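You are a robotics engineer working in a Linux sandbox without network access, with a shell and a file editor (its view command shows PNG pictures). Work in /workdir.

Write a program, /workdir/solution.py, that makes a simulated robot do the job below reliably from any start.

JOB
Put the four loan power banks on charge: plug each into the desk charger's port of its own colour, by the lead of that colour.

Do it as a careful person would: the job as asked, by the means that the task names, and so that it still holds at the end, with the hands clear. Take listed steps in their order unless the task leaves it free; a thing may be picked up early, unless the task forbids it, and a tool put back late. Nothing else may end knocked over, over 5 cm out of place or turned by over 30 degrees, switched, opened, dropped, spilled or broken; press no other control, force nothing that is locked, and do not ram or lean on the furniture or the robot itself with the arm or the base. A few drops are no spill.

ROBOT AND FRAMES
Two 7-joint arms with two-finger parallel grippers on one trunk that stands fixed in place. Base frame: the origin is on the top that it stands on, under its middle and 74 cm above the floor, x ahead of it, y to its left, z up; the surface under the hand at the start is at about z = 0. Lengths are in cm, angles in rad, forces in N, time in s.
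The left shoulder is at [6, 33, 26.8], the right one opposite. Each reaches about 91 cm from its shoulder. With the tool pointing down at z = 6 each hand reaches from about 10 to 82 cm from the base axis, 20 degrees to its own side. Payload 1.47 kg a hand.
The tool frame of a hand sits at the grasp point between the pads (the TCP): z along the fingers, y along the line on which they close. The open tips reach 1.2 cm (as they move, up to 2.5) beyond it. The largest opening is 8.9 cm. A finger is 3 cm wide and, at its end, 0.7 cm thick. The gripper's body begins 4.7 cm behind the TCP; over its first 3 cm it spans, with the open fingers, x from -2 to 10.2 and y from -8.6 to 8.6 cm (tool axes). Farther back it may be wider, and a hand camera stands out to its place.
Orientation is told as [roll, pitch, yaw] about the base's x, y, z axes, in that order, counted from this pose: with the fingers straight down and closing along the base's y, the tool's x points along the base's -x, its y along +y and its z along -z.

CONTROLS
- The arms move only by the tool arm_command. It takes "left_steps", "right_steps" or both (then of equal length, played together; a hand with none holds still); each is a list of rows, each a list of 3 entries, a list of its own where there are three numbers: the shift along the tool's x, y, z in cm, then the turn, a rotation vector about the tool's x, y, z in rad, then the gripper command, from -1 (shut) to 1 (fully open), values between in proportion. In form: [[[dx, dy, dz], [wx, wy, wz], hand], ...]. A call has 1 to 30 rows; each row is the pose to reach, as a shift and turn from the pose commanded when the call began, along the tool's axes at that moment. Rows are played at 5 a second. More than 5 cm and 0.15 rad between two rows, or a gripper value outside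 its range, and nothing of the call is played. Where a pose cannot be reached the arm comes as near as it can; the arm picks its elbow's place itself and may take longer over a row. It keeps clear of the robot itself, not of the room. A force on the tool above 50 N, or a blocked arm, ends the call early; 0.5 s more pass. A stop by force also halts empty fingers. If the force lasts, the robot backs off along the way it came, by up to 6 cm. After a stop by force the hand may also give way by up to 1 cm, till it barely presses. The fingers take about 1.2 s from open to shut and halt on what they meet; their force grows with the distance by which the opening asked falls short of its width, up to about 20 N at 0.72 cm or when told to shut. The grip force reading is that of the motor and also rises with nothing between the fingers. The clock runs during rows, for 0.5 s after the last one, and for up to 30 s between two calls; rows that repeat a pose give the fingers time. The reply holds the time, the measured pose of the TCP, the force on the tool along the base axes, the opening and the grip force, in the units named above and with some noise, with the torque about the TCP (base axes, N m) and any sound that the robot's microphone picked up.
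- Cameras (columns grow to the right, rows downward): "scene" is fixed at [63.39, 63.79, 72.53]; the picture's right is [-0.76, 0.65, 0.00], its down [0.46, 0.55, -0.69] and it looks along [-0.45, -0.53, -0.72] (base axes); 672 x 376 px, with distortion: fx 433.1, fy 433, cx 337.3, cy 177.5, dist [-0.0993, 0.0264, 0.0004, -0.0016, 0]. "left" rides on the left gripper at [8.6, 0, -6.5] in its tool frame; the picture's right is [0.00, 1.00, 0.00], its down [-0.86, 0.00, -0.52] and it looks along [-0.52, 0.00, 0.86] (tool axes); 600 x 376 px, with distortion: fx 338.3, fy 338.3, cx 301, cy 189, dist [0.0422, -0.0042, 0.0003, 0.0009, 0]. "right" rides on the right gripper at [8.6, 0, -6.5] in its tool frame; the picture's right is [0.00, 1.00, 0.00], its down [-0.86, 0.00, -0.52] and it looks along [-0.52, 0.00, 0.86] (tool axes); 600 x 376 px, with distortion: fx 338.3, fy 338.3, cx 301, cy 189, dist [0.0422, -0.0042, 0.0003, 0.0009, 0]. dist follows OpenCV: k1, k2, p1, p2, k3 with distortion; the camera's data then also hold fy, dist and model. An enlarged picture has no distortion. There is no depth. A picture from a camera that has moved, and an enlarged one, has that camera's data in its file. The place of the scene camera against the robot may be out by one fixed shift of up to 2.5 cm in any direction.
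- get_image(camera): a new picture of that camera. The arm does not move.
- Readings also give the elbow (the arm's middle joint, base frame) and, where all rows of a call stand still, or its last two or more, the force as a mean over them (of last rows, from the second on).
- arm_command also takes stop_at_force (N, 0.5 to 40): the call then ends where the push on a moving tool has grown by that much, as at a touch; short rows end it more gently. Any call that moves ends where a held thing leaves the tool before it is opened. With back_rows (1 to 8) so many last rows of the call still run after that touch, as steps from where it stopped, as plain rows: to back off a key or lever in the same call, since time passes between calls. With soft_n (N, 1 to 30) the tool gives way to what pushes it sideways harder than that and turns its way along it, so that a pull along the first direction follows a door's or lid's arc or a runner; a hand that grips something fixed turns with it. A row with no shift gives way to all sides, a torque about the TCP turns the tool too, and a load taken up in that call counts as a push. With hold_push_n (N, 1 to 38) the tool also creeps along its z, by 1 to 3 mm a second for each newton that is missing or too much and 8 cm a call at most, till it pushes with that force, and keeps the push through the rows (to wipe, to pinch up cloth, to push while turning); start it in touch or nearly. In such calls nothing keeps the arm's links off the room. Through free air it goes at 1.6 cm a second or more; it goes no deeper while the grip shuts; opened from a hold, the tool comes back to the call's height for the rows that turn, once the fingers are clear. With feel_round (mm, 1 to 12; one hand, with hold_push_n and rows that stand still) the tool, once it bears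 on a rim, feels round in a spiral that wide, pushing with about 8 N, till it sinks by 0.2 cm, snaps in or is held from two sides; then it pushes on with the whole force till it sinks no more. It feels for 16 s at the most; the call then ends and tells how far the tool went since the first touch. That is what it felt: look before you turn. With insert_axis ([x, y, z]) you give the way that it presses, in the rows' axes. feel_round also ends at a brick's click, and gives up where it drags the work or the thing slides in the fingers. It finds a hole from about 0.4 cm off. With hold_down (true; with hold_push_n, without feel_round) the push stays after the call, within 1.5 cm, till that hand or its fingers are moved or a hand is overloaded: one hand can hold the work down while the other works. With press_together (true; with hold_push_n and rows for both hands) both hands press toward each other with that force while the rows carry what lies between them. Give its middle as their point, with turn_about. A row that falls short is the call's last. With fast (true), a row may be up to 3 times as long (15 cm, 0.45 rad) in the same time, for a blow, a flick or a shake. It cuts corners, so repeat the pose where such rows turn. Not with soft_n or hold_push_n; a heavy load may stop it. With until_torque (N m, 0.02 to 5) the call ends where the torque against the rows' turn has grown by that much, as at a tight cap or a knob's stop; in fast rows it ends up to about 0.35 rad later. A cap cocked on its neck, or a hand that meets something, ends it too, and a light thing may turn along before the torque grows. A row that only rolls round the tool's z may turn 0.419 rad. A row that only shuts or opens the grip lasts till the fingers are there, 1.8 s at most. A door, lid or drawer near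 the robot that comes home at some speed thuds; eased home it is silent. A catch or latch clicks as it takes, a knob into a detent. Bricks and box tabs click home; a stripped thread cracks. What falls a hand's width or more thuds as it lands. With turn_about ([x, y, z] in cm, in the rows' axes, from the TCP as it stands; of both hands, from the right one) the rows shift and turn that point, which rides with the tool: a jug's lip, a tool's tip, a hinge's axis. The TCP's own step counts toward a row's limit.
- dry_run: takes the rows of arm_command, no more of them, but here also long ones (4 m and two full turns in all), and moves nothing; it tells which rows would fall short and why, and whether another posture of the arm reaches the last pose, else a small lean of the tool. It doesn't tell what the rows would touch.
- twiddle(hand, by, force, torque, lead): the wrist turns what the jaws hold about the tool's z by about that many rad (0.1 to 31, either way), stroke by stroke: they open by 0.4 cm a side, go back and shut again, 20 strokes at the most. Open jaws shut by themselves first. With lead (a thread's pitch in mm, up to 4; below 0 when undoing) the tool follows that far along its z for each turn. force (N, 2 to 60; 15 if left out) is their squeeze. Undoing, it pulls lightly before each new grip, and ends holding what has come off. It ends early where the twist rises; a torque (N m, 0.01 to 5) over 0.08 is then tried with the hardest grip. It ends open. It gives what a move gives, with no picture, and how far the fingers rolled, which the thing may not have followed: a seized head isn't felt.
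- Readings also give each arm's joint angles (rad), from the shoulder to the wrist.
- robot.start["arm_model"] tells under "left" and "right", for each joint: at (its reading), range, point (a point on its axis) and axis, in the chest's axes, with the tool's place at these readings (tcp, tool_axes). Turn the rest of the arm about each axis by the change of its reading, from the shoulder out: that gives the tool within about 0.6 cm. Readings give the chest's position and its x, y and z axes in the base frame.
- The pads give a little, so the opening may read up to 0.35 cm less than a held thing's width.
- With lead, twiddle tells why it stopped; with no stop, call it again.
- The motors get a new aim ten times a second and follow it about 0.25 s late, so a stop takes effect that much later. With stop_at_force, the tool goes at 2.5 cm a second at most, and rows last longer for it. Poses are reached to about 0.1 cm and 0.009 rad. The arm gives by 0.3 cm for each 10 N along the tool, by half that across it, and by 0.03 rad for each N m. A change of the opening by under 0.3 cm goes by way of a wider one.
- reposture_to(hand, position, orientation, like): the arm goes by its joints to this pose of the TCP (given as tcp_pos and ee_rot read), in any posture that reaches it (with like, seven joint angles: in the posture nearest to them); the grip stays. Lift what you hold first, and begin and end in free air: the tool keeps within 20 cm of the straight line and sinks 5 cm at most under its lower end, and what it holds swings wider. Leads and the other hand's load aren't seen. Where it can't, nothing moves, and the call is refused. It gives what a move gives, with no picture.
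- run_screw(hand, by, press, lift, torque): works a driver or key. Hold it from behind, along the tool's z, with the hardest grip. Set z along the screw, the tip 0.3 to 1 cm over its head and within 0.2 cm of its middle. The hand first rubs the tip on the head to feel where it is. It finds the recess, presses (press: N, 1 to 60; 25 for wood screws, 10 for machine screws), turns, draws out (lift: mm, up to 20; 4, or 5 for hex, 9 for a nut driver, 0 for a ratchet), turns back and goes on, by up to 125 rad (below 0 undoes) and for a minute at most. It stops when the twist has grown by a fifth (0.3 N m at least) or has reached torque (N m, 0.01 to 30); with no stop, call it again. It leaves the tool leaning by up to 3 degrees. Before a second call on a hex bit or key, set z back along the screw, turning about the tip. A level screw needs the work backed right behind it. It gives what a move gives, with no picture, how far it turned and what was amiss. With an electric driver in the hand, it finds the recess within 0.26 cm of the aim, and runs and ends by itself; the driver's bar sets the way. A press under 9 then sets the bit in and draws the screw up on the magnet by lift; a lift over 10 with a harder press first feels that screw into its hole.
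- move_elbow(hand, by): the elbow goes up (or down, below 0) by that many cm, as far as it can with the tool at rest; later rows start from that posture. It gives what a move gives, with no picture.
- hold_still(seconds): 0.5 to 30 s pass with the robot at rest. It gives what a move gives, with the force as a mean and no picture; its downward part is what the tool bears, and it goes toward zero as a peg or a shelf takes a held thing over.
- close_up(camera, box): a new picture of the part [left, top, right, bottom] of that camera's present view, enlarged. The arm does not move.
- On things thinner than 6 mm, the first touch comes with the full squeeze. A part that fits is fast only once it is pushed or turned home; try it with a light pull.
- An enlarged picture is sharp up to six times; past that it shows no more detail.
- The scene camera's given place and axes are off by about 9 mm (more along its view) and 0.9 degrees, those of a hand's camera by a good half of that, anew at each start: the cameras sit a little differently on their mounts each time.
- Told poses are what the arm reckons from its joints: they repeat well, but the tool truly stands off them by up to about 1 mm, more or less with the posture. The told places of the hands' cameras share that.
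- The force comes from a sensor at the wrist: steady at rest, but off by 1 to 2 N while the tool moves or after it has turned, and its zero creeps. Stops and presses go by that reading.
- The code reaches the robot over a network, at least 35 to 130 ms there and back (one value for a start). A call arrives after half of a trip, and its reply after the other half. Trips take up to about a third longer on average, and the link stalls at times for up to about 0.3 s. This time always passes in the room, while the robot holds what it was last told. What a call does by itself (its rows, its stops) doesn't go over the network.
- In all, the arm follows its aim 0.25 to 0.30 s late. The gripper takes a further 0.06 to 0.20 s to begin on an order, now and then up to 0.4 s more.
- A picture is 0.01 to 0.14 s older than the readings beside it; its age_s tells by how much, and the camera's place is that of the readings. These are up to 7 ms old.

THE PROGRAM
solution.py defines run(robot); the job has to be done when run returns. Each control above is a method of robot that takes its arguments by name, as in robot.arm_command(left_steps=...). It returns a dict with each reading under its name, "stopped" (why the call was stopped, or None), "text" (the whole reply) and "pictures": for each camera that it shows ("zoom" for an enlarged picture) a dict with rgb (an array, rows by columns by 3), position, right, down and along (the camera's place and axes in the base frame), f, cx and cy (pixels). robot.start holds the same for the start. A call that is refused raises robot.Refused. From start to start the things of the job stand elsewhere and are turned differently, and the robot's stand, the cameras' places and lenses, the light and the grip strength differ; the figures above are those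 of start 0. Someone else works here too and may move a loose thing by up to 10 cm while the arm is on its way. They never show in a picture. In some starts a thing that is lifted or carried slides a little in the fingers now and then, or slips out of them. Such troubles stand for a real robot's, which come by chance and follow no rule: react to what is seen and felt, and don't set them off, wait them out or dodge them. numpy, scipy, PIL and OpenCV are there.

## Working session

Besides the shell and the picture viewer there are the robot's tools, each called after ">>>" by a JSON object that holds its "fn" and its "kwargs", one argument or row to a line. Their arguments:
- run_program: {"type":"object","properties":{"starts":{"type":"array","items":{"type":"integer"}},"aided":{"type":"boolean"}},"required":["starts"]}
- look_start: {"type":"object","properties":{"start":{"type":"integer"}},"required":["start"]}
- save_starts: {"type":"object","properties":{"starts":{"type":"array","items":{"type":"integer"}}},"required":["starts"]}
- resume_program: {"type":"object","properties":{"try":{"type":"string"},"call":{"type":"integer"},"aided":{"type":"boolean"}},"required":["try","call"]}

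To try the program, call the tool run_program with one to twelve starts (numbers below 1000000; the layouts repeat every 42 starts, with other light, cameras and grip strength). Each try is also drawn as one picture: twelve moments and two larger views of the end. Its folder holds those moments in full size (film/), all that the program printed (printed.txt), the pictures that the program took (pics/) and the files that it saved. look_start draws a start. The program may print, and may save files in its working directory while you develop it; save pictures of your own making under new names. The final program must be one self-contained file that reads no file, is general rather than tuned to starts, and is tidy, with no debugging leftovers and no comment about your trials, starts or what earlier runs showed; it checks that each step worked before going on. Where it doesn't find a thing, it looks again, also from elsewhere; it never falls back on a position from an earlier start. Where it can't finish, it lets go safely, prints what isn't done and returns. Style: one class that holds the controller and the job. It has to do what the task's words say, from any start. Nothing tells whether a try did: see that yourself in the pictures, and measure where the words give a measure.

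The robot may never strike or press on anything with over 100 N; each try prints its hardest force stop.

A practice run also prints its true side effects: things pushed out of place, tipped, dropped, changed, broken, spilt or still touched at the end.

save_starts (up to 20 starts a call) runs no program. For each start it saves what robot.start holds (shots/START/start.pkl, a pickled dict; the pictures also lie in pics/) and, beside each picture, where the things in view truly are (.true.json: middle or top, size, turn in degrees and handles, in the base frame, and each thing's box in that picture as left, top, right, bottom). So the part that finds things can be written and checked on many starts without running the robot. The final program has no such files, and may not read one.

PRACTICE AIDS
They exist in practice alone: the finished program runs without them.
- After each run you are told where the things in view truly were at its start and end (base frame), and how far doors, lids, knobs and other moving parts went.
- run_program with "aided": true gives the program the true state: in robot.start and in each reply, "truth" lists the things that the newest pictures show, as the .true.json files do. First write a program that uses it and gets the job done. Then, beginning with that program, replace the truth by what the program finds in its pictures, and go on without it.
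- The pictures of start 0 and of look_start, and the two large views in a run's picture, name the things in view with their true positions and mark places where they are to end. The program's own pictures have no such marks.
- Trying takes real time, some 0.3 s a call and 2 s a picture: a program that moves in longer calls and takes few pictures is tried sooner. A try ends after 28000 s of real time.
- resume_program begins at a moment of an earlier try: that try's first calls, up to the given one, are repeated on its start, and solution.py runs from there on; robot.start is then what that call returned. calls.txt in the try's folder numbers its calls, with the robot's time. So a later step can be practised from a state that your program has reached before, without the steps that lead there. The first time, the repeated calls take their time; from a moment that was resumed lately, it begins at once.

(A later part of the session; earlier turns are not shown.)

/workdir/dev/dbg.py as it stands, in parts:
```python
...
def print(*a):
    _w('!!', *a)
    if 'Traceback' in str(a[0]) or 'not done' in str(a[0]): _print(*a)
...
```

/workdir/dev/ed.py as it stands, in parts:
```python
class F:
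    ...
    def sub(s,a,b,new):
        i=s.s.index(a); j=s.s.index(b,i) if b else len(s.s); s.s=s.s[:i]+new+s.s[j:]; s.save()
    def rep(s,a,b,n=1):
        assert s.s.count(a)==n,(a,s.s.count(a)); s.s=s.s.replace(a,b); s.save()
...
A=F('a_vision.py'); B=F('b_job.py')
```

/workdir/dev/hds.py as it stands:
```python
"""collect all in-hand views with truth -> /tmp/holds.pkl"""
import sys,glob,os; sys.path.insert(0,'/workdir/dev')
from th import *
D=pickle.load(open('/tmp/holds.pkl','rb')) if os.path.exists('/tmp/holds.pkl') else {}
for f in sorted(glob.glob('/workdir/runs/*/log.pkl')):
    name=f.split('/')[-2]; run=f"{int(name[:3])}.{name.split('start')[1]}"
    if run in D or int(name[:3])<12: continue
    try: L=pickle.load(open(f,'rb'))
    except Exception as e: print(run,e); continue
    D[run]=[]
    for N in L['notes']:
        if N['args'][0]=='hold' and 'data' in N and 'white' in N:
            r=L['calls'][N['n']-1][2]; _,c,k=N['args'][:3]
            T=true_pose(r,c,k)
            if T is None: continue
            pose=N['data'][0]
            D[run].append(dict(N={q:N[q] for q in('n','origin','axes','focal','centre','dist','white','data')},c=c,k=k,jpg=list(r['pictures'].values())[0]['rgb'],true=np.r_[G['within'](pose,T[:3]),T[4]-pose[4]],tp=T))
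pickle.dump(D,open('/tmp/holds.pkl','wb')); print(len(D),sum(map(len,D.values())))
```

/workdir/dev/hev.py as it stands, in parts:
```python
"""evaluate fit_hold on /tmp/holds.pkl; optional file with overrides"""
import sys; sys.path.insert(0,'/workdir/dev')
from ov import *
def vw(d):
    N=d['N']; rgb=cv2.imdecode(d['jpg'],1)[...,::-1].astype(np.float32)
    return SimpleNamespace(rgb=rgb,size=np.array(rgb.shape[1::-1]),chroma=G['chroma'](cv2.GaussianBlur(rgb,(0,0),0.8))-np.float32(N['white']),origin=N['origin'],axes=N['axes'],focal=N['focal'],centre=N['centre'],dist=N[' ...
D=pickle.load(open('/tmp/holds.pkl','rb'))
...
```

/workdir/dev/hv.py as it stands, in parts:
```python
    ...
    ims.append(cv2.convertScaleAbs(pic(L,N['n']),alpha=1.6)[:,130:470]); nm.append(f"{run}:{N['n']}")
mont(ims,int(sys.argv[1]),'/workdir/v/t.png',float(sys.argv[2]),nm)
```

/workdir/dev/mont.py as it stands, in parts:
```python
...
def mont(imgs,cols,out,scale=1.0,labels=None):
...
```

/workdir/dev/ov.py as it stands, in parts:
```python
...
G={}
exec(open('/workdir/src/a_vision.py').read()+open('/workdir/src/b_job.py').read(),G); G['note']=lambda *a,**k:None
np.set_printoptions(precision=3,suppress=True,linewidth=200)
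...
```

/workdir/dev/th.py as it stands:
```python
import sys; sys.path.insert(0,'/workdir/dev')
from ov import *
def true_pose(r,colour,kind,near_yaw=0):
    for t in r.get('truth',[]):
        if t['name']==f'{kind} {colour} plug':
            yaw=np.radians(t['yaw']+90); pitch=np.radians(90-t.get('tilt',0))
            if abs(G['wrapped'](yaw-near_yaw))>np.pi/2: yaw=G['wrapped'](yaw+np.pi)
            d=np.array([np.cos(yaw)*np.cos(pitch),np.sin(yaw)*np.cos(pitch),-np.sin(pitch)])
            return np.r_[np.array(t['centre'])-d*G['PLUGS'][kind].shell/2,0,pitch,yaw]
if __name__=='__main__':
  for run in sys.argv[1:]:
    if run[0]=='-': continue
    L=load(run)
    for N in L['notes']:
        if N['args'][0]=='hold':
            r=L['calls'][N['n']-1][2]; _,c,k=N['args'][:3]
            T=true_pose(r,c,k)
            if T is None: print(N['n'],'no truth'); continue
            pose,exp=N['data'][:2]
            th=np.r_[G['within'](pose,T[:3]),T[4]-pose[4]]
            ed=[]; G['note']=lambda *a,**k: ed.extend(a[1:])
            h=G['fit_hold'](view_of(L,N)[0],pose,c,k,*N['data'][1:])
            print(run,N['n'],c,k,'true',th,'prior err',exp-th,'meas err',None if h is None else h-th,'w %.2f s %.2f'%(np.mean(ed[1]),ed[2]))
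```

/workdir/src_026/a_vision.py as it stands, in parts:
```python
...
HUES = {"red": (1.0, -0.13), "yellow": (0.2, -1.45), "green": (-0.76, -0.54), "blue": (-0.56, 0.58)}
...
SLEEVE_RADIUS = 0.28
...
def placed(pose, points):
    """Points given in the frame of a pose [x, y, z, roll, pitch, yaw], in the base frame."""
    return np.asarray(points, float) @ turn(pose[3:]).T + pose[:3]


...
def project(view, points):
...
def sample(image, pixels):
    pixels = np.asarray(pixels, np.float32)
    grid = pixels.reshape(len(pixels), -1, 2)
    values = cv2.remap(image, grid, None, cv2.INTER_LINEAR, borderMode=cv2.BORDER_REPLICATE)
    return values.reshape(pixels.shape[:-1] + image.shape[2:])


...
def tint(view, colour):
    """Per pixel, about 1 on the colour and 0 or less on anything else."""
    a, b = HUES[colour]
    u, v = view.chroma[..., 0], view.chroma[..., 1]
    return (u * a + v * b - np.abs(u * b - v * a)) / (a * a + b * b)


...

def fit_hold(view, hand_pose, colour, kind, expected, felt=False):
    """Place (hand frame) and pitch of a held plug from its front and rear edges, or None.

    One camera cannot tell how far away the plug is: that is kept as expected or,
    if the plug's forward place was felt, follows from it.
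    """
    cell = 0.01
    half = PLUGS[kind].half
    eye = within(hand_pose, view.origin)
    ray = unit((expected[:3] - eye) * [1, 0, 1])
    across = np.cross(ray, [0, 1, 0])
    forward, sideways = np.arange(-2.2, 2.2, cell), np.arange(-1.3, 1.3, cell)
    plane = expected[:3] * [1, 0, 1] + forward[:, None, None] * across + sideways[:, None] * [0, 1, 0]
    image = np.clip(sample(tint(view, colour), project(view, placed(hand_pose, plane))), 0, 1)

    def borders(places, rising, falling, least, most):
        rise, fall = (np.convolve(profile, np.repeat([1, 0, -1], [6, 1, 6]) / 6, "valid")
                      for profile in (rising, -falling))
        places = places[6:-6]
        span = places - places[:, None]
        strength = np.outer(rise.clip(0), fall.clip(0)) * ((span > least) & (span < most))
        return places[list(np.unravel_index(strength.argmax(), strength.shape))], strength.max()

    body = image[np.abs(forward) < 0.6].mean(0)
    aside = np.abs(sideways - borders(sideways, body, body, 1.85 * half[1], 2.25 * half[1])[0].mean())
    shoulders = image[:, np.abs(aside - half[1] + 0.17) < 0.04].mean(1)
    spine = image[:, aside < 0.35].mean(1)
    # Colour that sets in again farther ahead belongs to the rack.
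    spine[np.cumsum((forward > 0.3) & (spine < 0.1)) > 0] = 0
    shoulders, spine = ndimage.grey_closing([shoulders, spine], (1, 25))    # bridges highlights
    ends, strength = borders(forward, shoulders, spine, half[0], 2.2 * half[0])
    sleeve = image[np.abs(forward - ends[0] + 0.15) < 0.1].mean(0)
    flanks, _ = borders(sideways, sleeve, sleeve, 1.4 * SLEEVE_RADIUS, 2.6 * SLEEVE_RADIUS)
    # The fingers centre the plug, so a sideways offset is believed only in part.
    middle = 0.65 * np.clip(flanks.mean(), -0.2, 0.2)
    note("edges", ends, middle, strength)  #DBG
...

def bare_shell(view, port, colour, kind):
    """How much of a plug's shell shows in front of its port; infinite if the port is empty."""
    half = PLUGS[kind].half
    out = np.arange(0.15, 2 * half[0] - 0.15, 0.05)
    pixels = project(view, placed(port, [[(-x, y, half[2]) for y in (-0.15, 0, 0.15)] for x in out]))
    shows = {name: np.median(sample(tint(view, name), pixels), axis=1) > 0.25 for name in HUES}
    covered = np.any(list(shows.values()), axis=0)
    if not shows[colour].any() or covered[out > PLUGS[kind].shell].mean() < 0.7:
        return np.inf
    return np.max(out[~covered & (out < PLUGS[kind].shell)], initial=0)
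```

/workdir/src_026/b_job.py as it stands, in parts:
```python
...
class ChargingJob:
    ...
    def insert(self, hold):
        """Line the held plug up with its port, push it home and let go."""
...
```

```bash
cd /workdir && sed -i "s/int(name\[:3\])<12/int(name[:3])<16/" dev/hds.py && time python3 dev/hds.py; time python3 dev/hev.py
```

```text
97 813
16.1 118 yellow wide true [ 0.77 -0.08 -2.14  0.01] err [ 0.02  0.15 -0.09  0.02] tip -0.14 s0.37
16.3 324 blue small true [ 0.62 -0.03 -1.95  0.15] err [ 0.48  0.04  0.01 -0.37] tip 0.70 s0.17
16.3 332 blue small none [ 0.36  0.04 -2.01  0.12] s0.07
16.3 481 green small true [ 0.49 -0.08 -2.17  0.  ] err [ 0.37  0.05 -0.3  -0.  ] tip -0.29 s0.43
17.1 144 yellow wide true [ 0.57 -0.09 -2.23  0.  ] err [ 0.16  0.16 -0.04  0.02] tip -0.09 s0.39
17.1 167 yellow small true [ 0.95  0.08 -2.16 -0.  ] err [-0.11 -0.02 -0.07  0.03] tip -0.13 s0.09
17.21 66 red wide true [ 0.75 -0.13 -2.17 -0.  ] err [ 0.07  0.15 -0.04  0.03] tip -0.12 s0.49
17.21 259 blue wide true [ 0.45 -0.13 -2.17 -0.  ] err [ 0.19  0.15 -0.08  0.03] tip -0.17 s0.50
17.22 107 red small true [ 0.72  0.04 -2.5   0.01] err [ 0.19 -0.06  0.04 -0.44] tip 0.85 s0.45
17.29 425 red small true [ 0.78  0.03 -2.08  0.26] err [ 0.22  0.02  0.15 -0.44] tip 0.97 s0.55
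17.33 173 yellow wide true [ 0.68 -0.04 -2.22  0.  ] err [ 0.11  0.15 -0.06  0.03] tip -0.12 s0.46
17.4 270 blue small true [ 0.46 -0.01 -2.45 -0.  ] err [ 0.25 -0.05 -0.39 -0.05] tip -0.29 s0.14
19.4 153 yellow small true [ 0.67 -0.05 -2.24  0.01] err [ 0.19 -0.01 -0.14  0.02] tip -0.17 s0.15
21.24 385 blue small true [ 0.89 -0.01 -2.47 -0.27] err [-0.11  0.01  0.09  0.1 ] tip -0.10 s0.17
21.31 394 blue small true [ 0.83  0.07 -2.3  -0.4 ] err [ 0.03 -0.09  0.11  0.15] tip -0.16 s0.15
21.4 338 blue small true [ 0.7  -0.02 -2.23  0.04] err [-0.44  0.06  0.51  0.11] tip 0.29 s0.43
22.61 212 green wide true [ 0.74  0.03 -2.18 -0.  ] err [ 0.13  0.03  0.06 -0.24] tip 0.65 s0.46
22.61 370 blue small true [ 0.61  0.05 -2.23 -0.12] err [ 0.28  0.02  0.02 -0.5 ] tip 0.89 s0.40
22.61 466 blue small none [ 0.67  0.07 -2.61  0.05] s0.04
22.62 124 yellow wide true [ 0.89 -0.04 -2.15  0.  ] err [-0.08  0.15 -0.    0.03] tip -0.07 s0.44
22.62 152 yellow small true [ 0.92 -0.11 -2.28 -0.01] err [-0.    0.21  0.03  0.05] tip -0.07 s0.31
22.62 159 yellow small true [ 0.9  -0.09 -2.28  0.03] err [0.02 0.2  0.04 0.04] tip -0.03 s0.41
22.62 166 yellow small true [ 0.93 -0.06 -2.25  0.05] err [-0.1   0.16 -0.02  0.04] tip -0.10 s0.41
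22.62 173 yellow small true [ 0.94 -0.05 -2.22  0.06] err [-0.06  0.18 -0.03  0.04] tip -0.10 s0.38
22.62 202 green wide true [ 0.88 -0.09 -2.15  0.  ] err [-0.08  0.2  -0.04  0.03] tip -0.11 s0.53
22.65 128 yellow wide true [ 0.93 -0.07 -2.27 -0.01] err [-0.04  0.17  0.07  0.04] tip -0.03 s0.38
22.65 185 green small true [ 0.61 -0.07 -2.17  0.01] err [ 0.17  0.17 -0.17  0.02] tip -0.20 s0.32
22.67 73 yellow small true [ 0.74  0.08 -2.14 -0.01] err [ 0.02 -0.08 -0.3   0.03] tip -0.37 s0.41
22.67 101 yellow wide true [ 0.57  0.06 -2.06  0.  ] err [ 0.02 -0.04 -0.38  0.02] tip -0.42 s0.45
22.68 157 yellow wide true [ 0.65 -0.04 -2.21  0.  ] err [-0.11  0.07 -0.23 -0.56] tip 1.09 s0.27
22.72 361 blue small true [ 1.04 -0.05 -2.55 -0.43] err [-0.26  0.    0.28  0.32] tip -0.30 s0.21
22.74 376 blue small true [ 0.73 -0.04 -2.25 -0.  ] err [ 0.04  0.01 -0.03 -0.  ] tip -0.02 s0.15
23.82 301 blue small true [ 0.77 -0.11 -2.23  0.01] err [0.05 0.18 0.03 0.04] tip -0.03 s0.19
24.103 235 green small true [ 0.63  0.06 -2.18 -0.  ] err [ 0.26 -0.01 -0.35 -0.  ] tip -0.34 s0.34
24.112 300 blue small true [ 0.81 -0.12 -2.19  0.01] err [ 0.1   0.15 -0.15  0.01] tip -0.17 s0.41
24.118 176 yellow wide true [ 0.72 -0.01 -2.19  0.01] err [ 0.41  0.07 -0.41 -0.05] tip -0.29 s0.52
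24.118 184 yellow wide true [ 0.38  0.06 -2.12 -0.1 ] err [ 0.57 -0.02 -0.66 -0.13] tip -0.34 s0.49
24.118 219 yellow wide true [ 0.86  0.01 -2.19  0.01] err [ 0.33  0.04 -0.34 -0.05] tip -0.21 s0.39
25.128 1063 yellow small none [ 0.94  0.06 -2.13 -0.04] s0.06
25.141 337 yellow small true [ 0.72 -0.01 -2.09  0.36] err [ 0.28 -0.03  0.1  -0.25] tip 0.57 s0.20
25.141 608 yellow small true [ 0.74 -0.04 -2.1   0.27] err [ 0.26 -0.02  0.14 -0.38] tip 0.85 s0.17
25.148 152 red wide true [ 0.17 -0.03 -2.11 -0.  ] err [ 0.32  0.08 -0.33 -0.04] tip -0.22 s0.48
25.148 356 blue small true [ 0.31 -0.06 -2.21 -0.06] err [ 0.3   0.09 -0.31 -0.02] tip -0.26 s0.51
25.159 180 yellow small true [ 0.79  0.08 -2.25  0.  ] err [-0.06  0.05 -0.23 -0.32] tip 0.36 s0.09
25.159 291 green small true [ 1.32 -0.04 -2.17  0.01] err [-0.13  0.15  0.08  0.05] tip -0.01 s0.33
25.165 200 yellow wide true [ 1.31 -0.03 -2.15  0.  ] err [-0.35  0.05  0.24  0.08] tip 0.04 s0.46
25.165 226 yellow small true [ 0.72 -0.06 -2.27  0.01] err [0.12 0.17 0.   0.01] tip -0.00 s0.46
27.48302 74 red small none [ 0.76  0.1  -2.38 -0.  ] s0.08
27.48302 103 red small none [ 0.92  0.04 -2.2  -0.  ] s0.07
27.48302 383 blue small true [ 0.9  -0.   -2.28 -0.  ] err [-0.18 -0.05 -0.02 -0.2 ] tip 0.35 s0.09
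27.48302 524 red small true [ 0.84 -0.01 -2.28  0.01] err [-0.01 -0.06  0.02 -0.45] tip 0.84 s0.12
27.48302 583 red small none [ 0.96  0.06 -2.18  0.02] s0.08
27.48302 611 red small none [ 0.89  0.07 -2.29  0.18] s0.07
27.48302 685 red small true [ 0.81  0.06 -2.19  0.02] err [ 0.04 -0.08  0.05  0.  ] tip 0.05 s0.14
27.48302 731 red small true [ 0.9   0.03 -2.45  0.04] err [-0.05 -0.08  0.1   0.01] tip 0.07 s0.15
27.48302 759 red small true [ 0.83  0.01 -2.18  0.03] err [-0.03 -0.08 -0.08 -0.18] tip 0.26 s0.10
27.48302 766 red small none [ 0.85  0.01 -2.13  0.03] s0.06
27.48302 847 red small true [ 0.79  0.03 -2.22  0.02] err [-0.03 -0.1  -0.04 -0.17] tip 0.29 s0.10
27.48302 875 red small none [ 0.91  0.09 -2.22  0.02] s0.07
27.48302 929 red small none [ 0.77  0.09 -2.24  0.01] s0.08
27.530071 216 yellow wide true [ 0.84 -0.03 -2.18 -0.05] err [-0.09  0.16 -0.02  0.04] tip -0.11 s0.41
27.530071 273 green wide true [ 0.83 -0.03 -2.12 -0.  ] err [-0.08  0.16 -0.04  0.04] tip -0.14 s0.48
27.530071 298 green small true [ 0.86 -0.06 -2.18  0.  ] err [ 0.03  0.19 -0.07  0.01] tip -0.09 s0.50
27.771204 212 green small true [ 0.66 -0.1  -2.26  0.  ] err [ 0.17  0.15 -0.03  0.02] tip -0.06 s0.46
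803 med [ 0.047  0.024 -0.049  0.025 -0.107] mad [0.078 0.055 0.079 0.015 0.072] p95 [0.207 0.122 0.224 0.055 0.268] strength [0.04 0.08 0.21 0.46]
real	0m5.167s
user	0m4.471s
sys	0m0.670s

real	0m28.441s
user	0m19.723s
sys	0m9.556s
```

```bash
cd /workdir && cat > dev/hpv.py <<'EOF'
"""hpv.py cols run:n ... rectified rgb + tint + new image"""
import sys; sys.path.insert(0,'/workdir/dev')
from hev import *
ims=[];nm=[]
for a in sys.argv[2:]:
    run,n=a.split(':'); d=[d for d in D[run] if d['N']['n']==int(n)][0]; v=vw(d); hp,ex=d['N']['data'][:2]
    eye=G['within'](hp,v.origin); ray=G['unit']((ex[:3]-eye)*[1,0,1]); ac=np.cross(ray,[0,1,0])
    f,s=np.arange(-2.2,2.2,.02),np.arange(-1.3,1.3,.02)
    px=G['project'](v,G['placed'](hp,ex[:3]*[1,0,1]+f[:,None,None]*ac+s[:,None]*[0,1,0]))
    rgb=G['sample'](v.rgb,px); t=np.clip(G['sample'](G['tint'](v,d['c']),px),0,1)
    ims.append(np.hstack([np.clip(rgb[...,::-1]*1.5,0,255),np.repeat(t[...,None],3,2)*255]).astype(np.uint8)); nm.append(a)
mont(ims,int(sys.argv[1]),'/workdir/v/t.png',1.1,nm)
EOF
python3 dev/hpv.py 5 17.1:167 17.4:270 19.4:153 21.24:385 22.74:376 23.82:301 25.159:180 25.128:1063 22.61:466 17.22:107 17.29:425 22.61:212 22.61:370 22.68:157 25.141:337 25.141:608 27.48302:74 27.48302:383 27.48302:524 22.72:361 21.31:394 21.4:338 16.3:324 27.48302:159 22.62:152
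```

```text
(no output)
```

View /workdir/v/t.png

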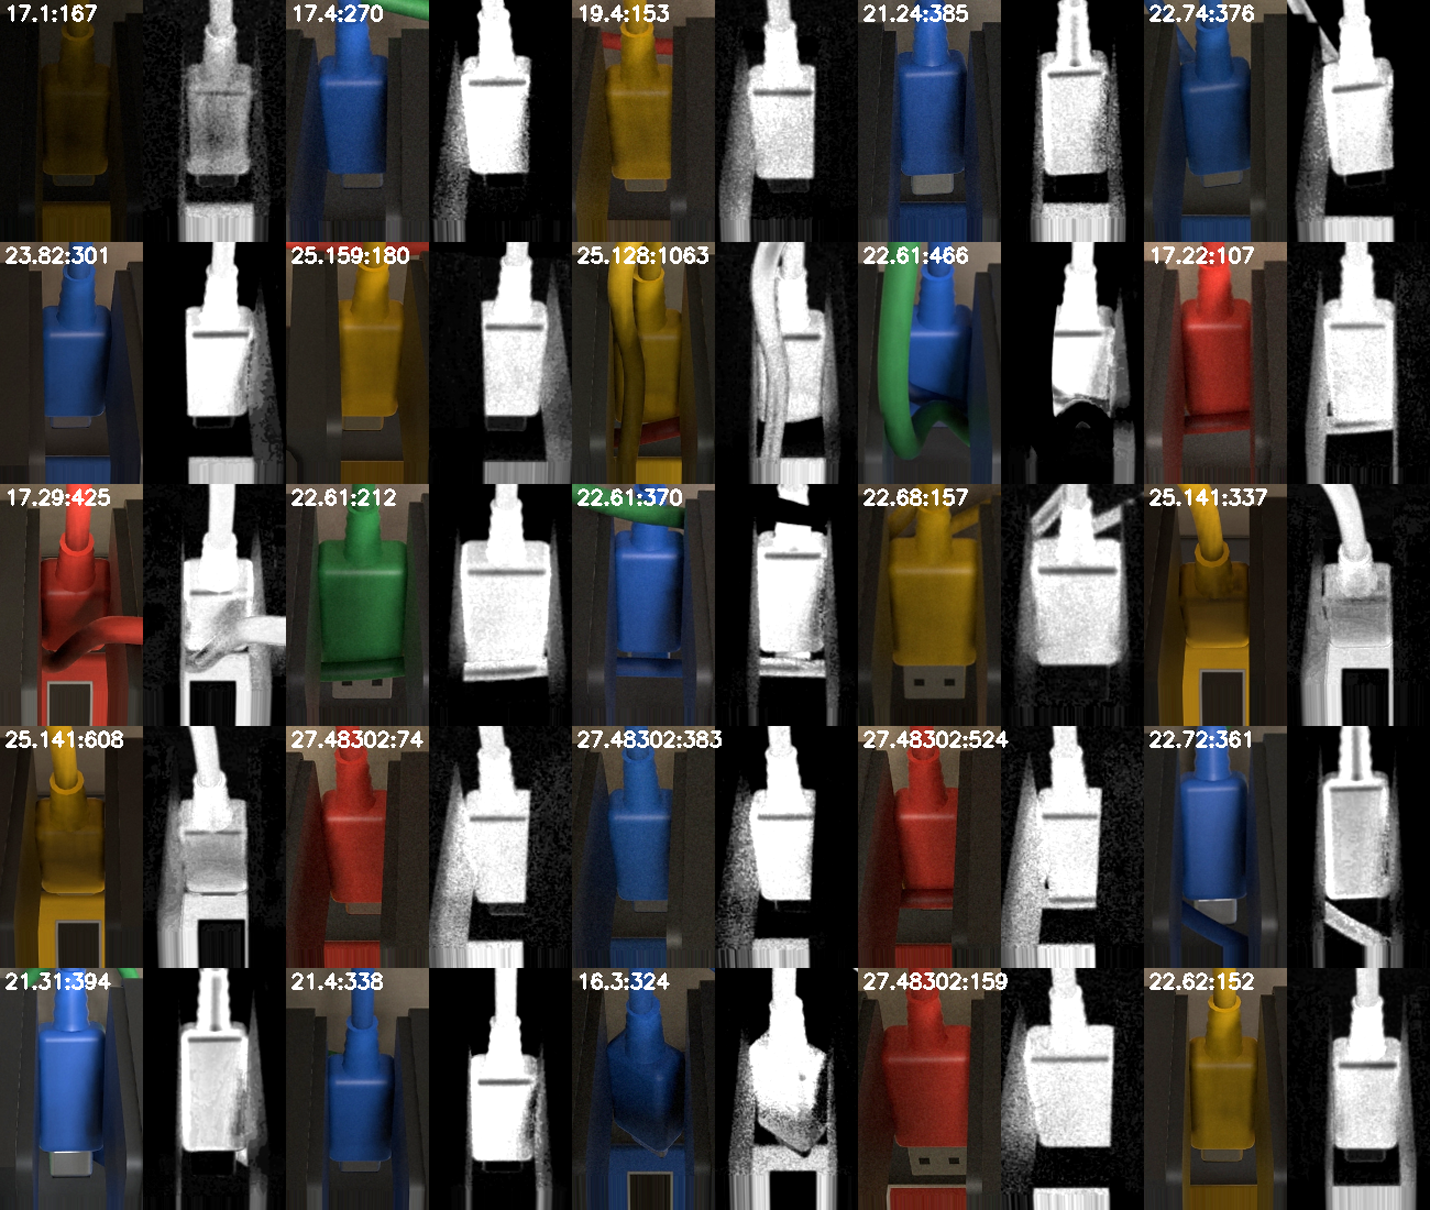

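```bash
cd /workdir && python3 - <<'EOF'
s=open('src/a_vision.py').read()
f=s[s.index('def fit_hold'):s.index('def bare_shell')]
old=f[f.index('    body = image['):f.index('    # Colour that sets in')]
open('/tmp/h1.py','w').write(f.replace(old,'''    aside = np.abs(sideways)
    shoulders = image[:, (aside > SLEEVE_RADIUS) & (aside < half[1] - 0.05)].mean(1)
    spine = image[:, aside < 0.3].mean(1)
'''))
open('/tmp/h2.py','w').write(f.replace(old,'''    aside = np.abs(sideways)
    shoulders = image[:, aside < half[1]].mean(1) * half[1] / (half[1] - SLEEVE_RADIUS)
    spine = image[:, aside < 0.3].mean(1)
'''))
EOF
(OMP_NUM_THREADS=1 python3 dev/hev.py /tmp/h1.py > /tmp/h1.txt & OMP_NUM_THREADS=1 python3 dev/hev.py /tmp/h2.py > /tmp/h2.txt; wait); grep -E "none|tip (0.[3-9]|1|-0.[4-9])|s0.[01]|med|48302" /tmp/h1.txt; echo;  grep -E "none|tip (0.[3-9]|1|-0.[4-9])|s0.[01]|med|48302" /tmp/h2.txt
```

```text
16.3 324 blue small true [ 0.62 -0.03 -1.95  0.15] err [ 0.49  0.04  0.02 -0.33] tip 0.64 s0.15
16.3 332 blue small none [ 0.36  0.04 -2.01  0.12] s0.04
17.1 167 yellow small true [ 0.95  0.08 -2.16 -0.  ] err [-0.11 -0.02 -0.07  0.01] tip -0.10 s0.10
17.22 107 red small true [ 0.72  0.04 -2.5   0.01] err [ 0.19 -0.06  0.04 -0.44] tip 0.85 s0.36
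17.29 425 red small true [ 0.78  0.03 -2.08  0.26] err [ 0.22  0.02  0.15 -0.44] tip 0.97 s0.39
17.29 433 red small true [ 0.76  0.05 -2.1   0.33] err [ 0.02  0.03 -0.08  0.  ] tip -0.09 s0.12
17.33 196 yellow small true [ 0.85  0.04 -2.3  -0.01] err [ 0.08  0.08 -0.04  0.04] tip -0.12 s0.15
21.4 338 blue small true [ 0.7  -0.02 -2.23  0.04] err [-0.44  0.06  0.5   0.11] tip 0.30 s0.43
22.61 212 green wide true [ 0.74  0.03 -2.18 -0.  ] err [ 0.13  0.03  0.06 -0.24] tip 0.65 s0.35
22.61 370 blue small true [ 0.61  0.05 -2.23 -0.12] err [ 0.28  0.02  0.02 -0.5 ] tip 0.89 s0.32
22.61 466 blue small none [ 0.67  0.07 -2.61  0.05] s0.03
22.62 159 yellow small true [ 0.9  -0.09 -2.28  0.03] err [0.02 0.2  0.04 0.04] tip -0.03 s0.16
22.62 166 yellow small true [ 0.93 -0.06 -2.25  0.05] err [-0.1   0.16 -0.01  0.05] tip -0.11 s0.18
22.62 173 yellow small true [ 0.94 -0.05 -2.22  0.06] err [-0.06  0.18 -0.02  0.04] tip -0.11 s0.11
22.65 156 yellow small true [ 0.81 -0.02 -2.25 -0.  ] err [ 0.07  0.14 -0.01  0.04] tip -0.09 s0.14
22.67 101 yellow wide true [ 0.57  0.06 -2.06  0.  ] err [ 0.02 -0.04 -0.38  0.02] tip -0.42 s0.39
25.128 1063 yellow small none [ 0.94  0.06 -2.13 -0.04] s0.06
25.141 337 yellow small true [ 0.72 -0.01 -2.09  0.36] err [ 0.28 -0.03  0.11 -0.25] tip 0.56 s0.33
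25.141 608 yellow small true [ 0.74 -0.04 -2.1   0.27] err [ 0.26 -0.02  0.14 -0.39] tip 0.88 s0.32
25.159 180 yellow small none [ 0.79  0.08 -2.25  0.  ] s0.07
25.159 438 blue small true [ 1.23  0.07 -2.16 -0.01] err [ 0.04  0.06 -0.07  0.03] tip -0.12 s0.15
25.165 226 yellow small true [ 0.72 -0.06 -2.27  0.01] err [0.12 0.17 0.01 0.01] tip -0.02 s0.17
27.150223 352 yellow wide true [ 0.7  -0.01 -2.2   0.02] err [0.09 0.11 0.07 0.06] tip -0.09 s0.13
27.286647 153 yellow small true [ 0.79  0.17 -2.25  0.  ] err [ 0.12 -0.04 -0.05  0.04] tip -0.13 s0.13
27.286647 235 green small true [ 1.   -0.01 -2.23  0.01] err [-0.02  0.14 -0.02  0.04] tip -0.10 s0.14
27.48302 74 red small true [ 0.76  0.1  -2.38 -0.  ] err [ 0.08 -0.15 -0.03  0.01] tip -0.05 s0.34
27.48302 524 red small true [ 0.84 -0.01 -2.28  0.01] err [ 0.08 -0.04  0.12 -0.15] tip 0.41 s0.34
27.48302 875 red small true [ 0.91  0.09 -2.22  0.02] err [ 0.03 -0.15  0.01  0.  ] tip 0.01 s0.36
27.530071 188 yellow small true [ 1.01 -0.   -2.29  0.04] err [-0.08  0.13 -0.    0.04] tip -0.09 s0.08
27.530071 298 green small true [ 0.86 -0.06 -2.18  0.  ] err [ 0.03  0.19 -0.06  0.02] tip -0.10 s0.09
809 med [ 0.046  0.024 -0.047  0.024 -0.106] mad [0.077 0.055 0.078 0.014 0.074] p95 [0.207 0.126 0.222 0.052 0.26 ] strength [0.03 0.12 0.22 0.38]

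16.3 324 blue small true [ 0.62 -0.03 -1.95  0.15] err [ 0.48  0.04  0.01 -0.35] tip 0.68 s0.15
16.3 332 blue small none [ 0.36  0.04 -2.01  0.12] s0.04
17.1 167 yellow small true [ 0.95  0.08 -2.16 -0.  ] err [-0.11 -0.02 -0.07  0.02] tip -0.11 s0.08
17.22 107 red small true [ 0.72  0.04 -2.5   0.01] err [ 0.19 -0.06  0.04 -0.44] tip 0.85 s0.31
17.29 425 red small true [ 0.78  0.03 -2.08  0.26] err [ 0.22  0.02  0.15 -0.44] tip 0.97 s0.41
17.29 433 red small true [ 0.76  0.05 -2.1   0.33] err [ 0.01  0.03 -0.09 -0.  ] tip -0.09 s0.14
21.4 338 blue small true [ 0.7  -0.02 -2.23  0.04] err [-0.44  0.06  0.5   0.11] tip 0.30 s0.41
22.61 212 green wide true [ 0.74  0.03 -2.18 -0.  ] err [ 0.13  0.03  0.06 -0.24] tip 0.65 s0.37
22.61 370 blue small true [ 0.61  0.05 -2.23 -0.12] err [ 0.28  0.02  0.02 -0.5 ] tip 0.89 s0.34
22.61 466 blue small none [ 0.67  0.07 -2.61  0.05] s0.06
22.67 101 yellow wide true [ 0.57  0.06 -2.06  0.  ] err [ 0.02 -0.04 -0.38  0.02] tip -0.42 s0.37
25.128 1063 yellow small none [ 0.94  0.06 -2.13 -0.04] s0.06
25.141 337 yellow small true [ 0.72 -0.01 -2.09  0.36] err [ 0.28 -0.03  0.1  -0.25] tip 0.57 s0.33
25.141 608 yellow small true [ 0.74 -0.04 -2.1   0.27] err [ 0.26 -0.02  0.14 -0.39] tip 0.88 s0.31
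27.150223 352 yellow wide true [ 0.7  -0.01 -2.2   0.02] err [0.09 0.11 0.06 0.06] tip -0.08 s0.15
27.48302 74 red small true [ 0.76  0.1  -2.38 -0.  ] err [ 0.08 -0.15 -0.03  0.01] tip -0.05 s0.32
27.48302 524 red small true [ 0.84 -0.01 -2.28  0.01] err [ 0.08 -0.04  0.12 -0.15] tip 0.41 s0.31
27.48302 875 red small true [ 0.91  0.09 -2.22  0.02] err [ 0.03 -0.15  0.01  0.  ] tip 0.01 s0.34
810 med [ 0.047  0.023 -0.048  0.025 -0.106] mad [0.076 0.055 0.079 0.014 0.073] p95 [0.207 0.126 0.219 0.053 0.261] strength [0.04 0.18 0.25 0.37]
```

```bash
cd /workdir && python3 - <<'EOF'
f=open('/tmp/h2.py').read()
f=f.replace('''    image = np.clip(sample(tint(view, colour), project(view, placed(hand_pose, plane))), 0, 1)
''','''    image = sample(tint(view, colour), project(view, placed(hand_pose, plane)))
    level = np.median(image[np.abs(forward) < 0.8][:, np.abs(sideways) < 0.3])
    LV.append((colour,level))
    image = np.clip(image / np.clip(level, 0.3, 1), 0, 1)
''')
f+='''
LV=[]
import atexit
atexit.register(lambda:[print(c,np.percentile([l for k,l in LV if k==c],[0,1,5,50,100]).round(2)) for c in HUES])
'''
open('/tmp/h3.py','w').write(f)
EOF
OMP_NUM_THREADS=1 python3 dev/hev.py /tmp/h3.py > /tmp/h3.txt; grep -E "none|tip (0.[3-9]|1|-0.[4-9])|s0.[01]|med|48302|^[a-z]" /tmp/h3.txt
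```

```text
16.3 324 blue small true [ 0.62 -0.03 -1.95  0.15] err [ 0.48  0.04  0.01 -0.35] tip 0.68 s0.15
16.3 332 blue small none [ 0.36  0.04 -2.01  0.12] s0.04
17.22 107 red small true [ 0.72  0.04 -2.5   0.01] err [ 0.19 -0.06  0.04 -0.44] tip 0.85 s0.33
17.29 425 red small true [ 0.78  0.03 -2.08  0.26] err [ 0.22  0.02  0.15 -0.44] tip 0.97 s0.45
17.29 433 red small true [ 0.76  0.05 -2.1   0.33] err [ 0.01  0.03 -0.09 -0.  ] tip -0.09 s0.14
21.4 338 blue small true [ 0.7  -0.02 -2.23  0.04] err [-0.44  0.06  0.5   0.11] tip 0.30 s0.41
22.61 212 green wide true [ 0.74  0.03 -2.18 -0.  ] err [ 0.13  0.03  0.06 -0.24] tip 0.65 s0.39
22.61 370 blue small true [ 0.61  0.05 -2.23 -0.12] err [ 0.28  0.02  0.02 -0.5 ] tip 0.89 s0.34
22.61 466 blue small none [ 0.67  0.07 -2.61  0.05] s0.06
22.67 101 yellow wide true [ 0.57  0.06 -2.06  0.  ] err [ 0.02 -0.04 -0.38  0.02] tip -0.42 s0.51
25.128 1063 yellow small true [ 0.94  0.06 -2.13 -0.04] err [-0.02  0.01 -0.03  0.05] tip -0.13 s0.08
25.141 337 yellow small true [ 0.72 -0.01 -2.09  0.36] err [ 0.29 -0.04  0.11 -0.26] tip 0.58 s0.52
25.141 608 yellow small true [ 0.74 -0.04 -2.1   0.27] err [ 0.26 -0.02  0.14 -0.39] tip 0.88 s0.50
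27.48302 74 red small true [ 0.76  0.1  -2.38 -0.  ] err [ 0.08 -0.15 -0.03  0.01] tip -0.05 s0.33
27.48302 524 red small true [ 0.84 -0.01 -2.28  0.01] err [ 0.08 -0.04  0.12 -0.15] tip 0.41 s0.32
27.48302 875 red small true [ 0.91  0.09 -2.22  0.02] err [ 0.03 -0.15  0.01  0.  ] tip 0.01 s0.35
811 med [ 0.047  0.024 -0.048  0.024 -0.105] mad [0.077 0.055 0.079 0.014 0.073] p95 [0.207 0.124 0.221 0.052 0.259] strength [0.04 0.2  0.28 0.4 ]
red [0.71 0.85 0.89 0.96 1.02]
yellow [0.49 0.69 0.79 0.89 1.03]
green [0.82 0.84 0.88 0.97 1.03]
blue [0.64 0.81 0.87 0.99 1.11]
```

>>> {"fn": "save_starts", "kwargs": {
  "starts": [700000,700001,700002,700003,700004,700005,700006,700007,700008,700009,700010,700011,700012,700013,700014,700015,700016,700017,700018,700019]
}}

```text
shots/700000: start.pkl, pics/000_scene.true.json, pics/000_right.true.json, pics/000_left.true.json
shots/700001: start.pkl, pics/000_scene.true.json, pics/000_right.true.json, pics/000_left.true.json
shots/700002: start.pkl, pics/000_scene.true.json, pics/000_right.true.json, pics/000_left.true.json
shots/700003: start.pkl, pics/000_scene.true.json, pics/000_right.true.json, pics/000_left.true.json
shots/700004: start.pkl, pics/000_scene.true.json, pics/000_right.true.json, pics/000_left.true.json
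shots/700005: start.pkl, pics/000_scene.true.json, pics/000_right.true.json, pics/000_left.true.json
shots/700006: start.pkl, pics/000_scene.true.json, pics/000_right.true.json, pics/000_left.true.json
shots/700007: start.pkl, pics/000_scene.true.json, pics/000_right.true.json, pics/000_left.true.json
shots/700008: start.pkl, pics/000_scene.true.json, pics/000_right.true.json, pics/000_left.true.json
shots/700009: start.pkl, pics/000_scene.true.json, pics/000_right.true.json, pics/000_left.true.json
shots/700010: start.pkl, pics/000_scene.true.json, pics/000_right.true.json, pics/000_left.true.json
shots/700011: start.pkl, pics/000_scene.true.json, pics/000_right.true.json, pics/000_left.true.json
shots/700012: start.pkl, pics/000_scene.true.json, pics/000_right.true.json, pics/000_left.true.json
shots/700013: start.pkl, pics/000_scene.true.json, pics/000_right.true.json, pics/000_left.true.json
shots/700014: start.pkl, pics/000_scene.true.json, pics/000_right.true.json, pics/000_left.true.json
shots/700015: start.pkl, pics/000_scene.true.json, pics/000_right.true.json, pics/000_left.true.json
shots/700016: start.pkl, pics/000_scene.true.json, pics/000_right.true.json, pics/000_left.true.json
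shots/700017: start.pkl, pics/000_scene.true.json, pics/000_right.true.json, pics/000_left.true.json
shots/700018: start.pkl, pics/000_scene.true.json, pics/000_right.true.json, pics/000_left.true.json
shots/700019: start.pkl, pics/000_scene.true.json, pics/000_right.true.json, pics/000_left.true.json
```

```bash
cd /workdir && cat > /tmp/e.py <<'EOF'
from ed import *
A.rep('''    image = np.clip(sample(tint(view, colour), project(view, placed(hand_pose, plane))), 0, 1)
''','''    image = sample(tint(view, colour), project(view, placed(hand_pose, plane)))
    aside = np.abs(sideways)
    level = np.median(image[np.ix_(np.abs(forward) < 0.8, aside < 0.3)])
    image = np.clip(image / np.clip(level, 0.3, 1), 0, 1)
''')
A.sub('    body = image[np.abs(forward) < 0.6]','    # Colour that sets in','''    shoulders = image[:, aside < half[1]].mean(1) * half[1] / (half[1] - SLEEVE_RADIUS)
    spine = image[:, aside < 0.3].mean(1)
''')
EOF
PYTHONPATH=dev python3 /tmp/e.py; sed -n '/^def fit_hold/,/^    if strength/p' src/a_vision.py | tail -32; dev/nt.sh 27.150223 "spot|inspect|room|hover|tug|picked|!!|STOP|HEARD|seated|lay down" 150 | awk '!s[$0]++' | sed -n 8,62p; python3 dev/ovs.py 4 0.7 27.150223:44-270 27.530071:44-160
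```

```text
    cell = 0.01
    half = PLUGS[kind].half
    eye = within(hand_pose, view.origin)
    ray = unit((expected[:3] - eye) * [1, 0, 1])
    across = np.cross(ray, [0, 1, 0])
    forward, sideways = np.arange(-2.2, 2.2, cell), np.arange(-1.3, 1.3, cell)
    plane = expected[:3] * [1, 0, 1] + forward[:, None, None] * across + sideways[:, None] * [0, 1, 0]
    image = sample(tint(view, colour), project(view, placed(hand_pose, plane)))
    aside = np.abs(sideways)
    level = np.median(image[np.ix_(np.abs(forward) < 0.8, aside < 0.3)])
    image = np.clip(image / np.clip(level, 0.3, 1), 0, 1)

    def borders(places, rising, falling, least, most):
        rise, fall = (np.convolve(profile, np.repeat([1, 0, -1], [6, 1, 6]) / 6, "valid")
                      for profile in (rising, -falling))
        places = places[6:-6]
        span = places - places[:, None]
        strength = np.outer(rise.clip(0), fall.clip(0)) * ((span > least) & (span < most))
        return places[list(np.unravel_index(strength.argmax(), strength.shape))], strength.max()

    shoulders = image[:, aside < half[1]].mean(1) * half[1] / (half[1] - SLEEVE_RADIUS)
    spine = image[:, aside < 0.3].mean(1)
    # Colour that sets in again farther ahead belongs to the rack.
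    spine[np.cumsum((forward > 0.3) & (spine < 0.1)) > 0] = 0
    shoulders, spine = ndimage.grey_closing([shoulders, spine], (1, 25))    # bridges highlights
    ends, strength = borders(forward, shoulders, spine, half[0], 2.2 * half[0])
    sleeve = image[np.abs(forward - ends[0] + 0.15) < 0.1].mean(0)
    flanks, _ = borders(sideways, sleeve, sleeve, 1.4 * SLEEVE_RADIUS, 2.6 * SLEEVE_RADIUS)
    # The fingers centre the plug, so a sideways offset is believed only in part.
    middle = 0.65 * np.clip(flanks.mean(), -0.2, 0.2)
    note("edges", ends, middle, strength)  #DBG
    if strength < 0.08:
[48 48s] spot red [38.8    4.332  0.5  ] small [38.92   4.565  0.4    0.     0.     1.033] 0.011
[49 48s] spot yellow [ 38.68  -17.868   0.5  ] wide [ 38.707 -17.858   0.45    0.      0.     -2.204] 0.008
[50 48s] spot yellow [ 33.76  -14.388   0.5  ] small [ 33.809 -14.373   0.4     0.      0.     -2.201] 0.016
[51 48s] spot blue [54.4   35.652  0.5  ] wide [54.494 35.702  0.45   0.     0.     0.039] 0.014
[52 48s] spot blue [54.76  29.652  0.5  ] small [54.806 29.732  0.4    0.     0.     0.047] 0.032
[54 48s] spot red [33.64   7.332  0.5  ] wide [33.697  7.518  0.45   0.     0.     1.031] 0.012
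[55 48s] spot red [38.8    4.452  0.5  ] small [38.929  4.564  0.4    0.     0.     1.034] 0.011
[55 48s] room [(0, 0, 0), (0, 0, 0), (0, 0, 0), (1, 0, 0)]
[56 54s] hover red small left [37.854  2.759  2.62   0.     0.     1.034] 2.1 False 0.0
[65 59s] inspect red small [38.974  4.571  0.364 -0.067 -0.002  1.033] 0.012
[65 59s] room [(0, 0, 0), (0, 0, 0), (0, 0, 0), (1, 0, 0)]
[67 62s] hover red small left [37.898  2.768  2.62   0.     0.     1.033] 2.1 False 0.0
[71 68s] picked left [ 0.012 -0.038 -0.06   0.002  0.    -0.   ] 1.25
[73 75s] lay down 1.342 [29.5   -3.232  0.4    0.     0.     1.033] [ 0.  0.  0.  0.  0. -0.]
[81 88s] spot red [33.64   7.454  0.5  ] wide [33.714  7.543  0.45   0.     0.     1.032] 0.012
[82 88s] spot red [30.52  -1.426  0.5  ] small [30.672 -1.336  0.4    0.     0.     1.094] 0.012
[82 88s] room [(1, 0, 0), (1, 0, 0), (1, 0, 0), (1, 0, 0)]
[83 91s] hover red small left [30.282 -2.092  2.62   0.     0.     1.094] 0.85 True 0.0
[92 96s] inspect red small [30.729 -1.342  0.367 -0.016 -0.003  1.097] 0.01
[92 96s] room [(1, 0, 0), (1, 0, 0), (1, 0, 0), (1, 0, 0)]
[94 99s] hover red small left [30.341 -2.099  2.62   0.     0.     1.097] 0.85 True 0.0
[98 105s] picked left [ 0.019  0.059  0.04   0.    -0.003  0.001] 1.29
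[104 115s] seated red small left (0, 0.07) [ 0.106 -0.     0.021]
[110 122s] spot red [32.68   8.263  0.5  ] wide [32.963  8.434  0.45   0.     0.     0.245] 0.026
[110 122s] room [(1, 0, 2), (1, 0, 2), (1, 0, 2), (1, 0, 2)]
[112 125s] hover red wide left [34.328 10.458  2.62   0.     0.     1.287] -2.325 False 3.0
[114 125s] tug red wide [32.963  8.434] None
[121 136s] STOP stopped in row 2 (left hand): the held thing left the tool; the commanded pose is now the measured one
[122 138s] picked left [-0.028 -0.018  0.8   -0.005  0.005 -0.001] 0.23
[124 144s] lay down 1.385 [27.1   19.45   0.45   0.     0.     1.286] [ 2.496 -3.115  0.    -0.002  0.002  0.   ]
[128 153s] HEARD pop
[133 158s] !! small red plug: it does not sit flush in its port
[136 160s] spot red [32.08  11.412  0.5  ] wide [32.414 11.443  0.45   0.     0.    -0.072] 0.01
[137 160s] spot red [36.64  18.852  0.5  ] small [36.553 18.821  0.4    0.     0.     0.434] 0.012
[137 160s] room [(1, 0, 0), (1, 0, 0), (1, 0, 0), (1, 0, 0)]
[138 163s] hover red small left [35.782 18.464  2.62   0.     0.     0.434] 0.85 True 0.0
[147 169s] inspect red small [36.572 18.819  0.369 -0.018 -0.006  0.432] 0.015
[147 169s] room [(1, 0, 0), (1, 0, 0), (1, 0, 0), (1, 0, 0)]
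[149 172s] hover red small left [35.8   18.463  2.62   0.     0.     0.432] 0.85 True 0.0
[153 179s] picked left [-0.02  -0.033  0.02   0.003  0.    -0.001] 1.29
[159 187s] seated red small left (0, 0.07) [ 0.068 -0.035  0.002]
[165 194s] spot red [31.96  11.534  0.5  ] wide [32.396 11.534  0.45   0.     0.    -0.11 ] 0.02
[165 194s] room [(1, 0, 2), (1, 0, 2), (1, 0, 0), (1, 0, 2)]
[166 196s] hover red wide left [33.837 11.375  2.65   0.     0.    -0.11 ] -1.45 False 0.0
[175 202s] inspect red wide [32.46  11.521  0.427 -0.002 -0.016 -0.108] 0.024
[175 202s] room [(1, 0, 2), (1, 0, 2), (1, 0, 2), (1, 0, 2)]
[180 212s] hover red wide left [32.109 14.069  2.62   0.     0.     4.066] 1.822 False 3.0
[182 212s] tug red wide [32.46  11.521] None
[185 217s] !! attempt red failed: the fingers do not get down far enough
[190 226s] spot red [31.96  11.542  0.5  ] wide [32.405 11.521  0.45   0.     0.    -0.115] 0.021
[190 226s] room [(1, 0, 2), (1, 0, 2), (1, 0, 0), (1, 0, 2)]
[191 228s] hover red wide left [33.845 11.355  2.65   0.     0.    -0.115] -1.45 False 0.0
[200 233s] inspect red wide [32.463 11.53   0.415 -0.026 -0.016 -0.112] 0.023
[200 233s] room [(1, 0, 2), (1, 0, 2), (1, 0, 2), (1, 0, 2)]
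[205 243s] hover red wide left [29.079  9.779  2.62   0.     0.     3.654] -3.808 False 3.871
['27.150223:46', '27.150223:53', '27.150223:80', '27.150223:109', '27.150223:111', '27.150223:114', '27.150223:135', '27.150223:164', '27.150223:179', '27.150223:182', '27.150223:189', '27.150223:204', '27.150223:207', '27.150223:228', '27.150223:252', '27.150223:268', '27.530071:46', '27.530071:53', '27.530071:80', '27.530071:109', '27.530071:111', '27.530071:114', '27.530071:121', '27.530071:123', '27.530071:126', '27.530071:139']
```

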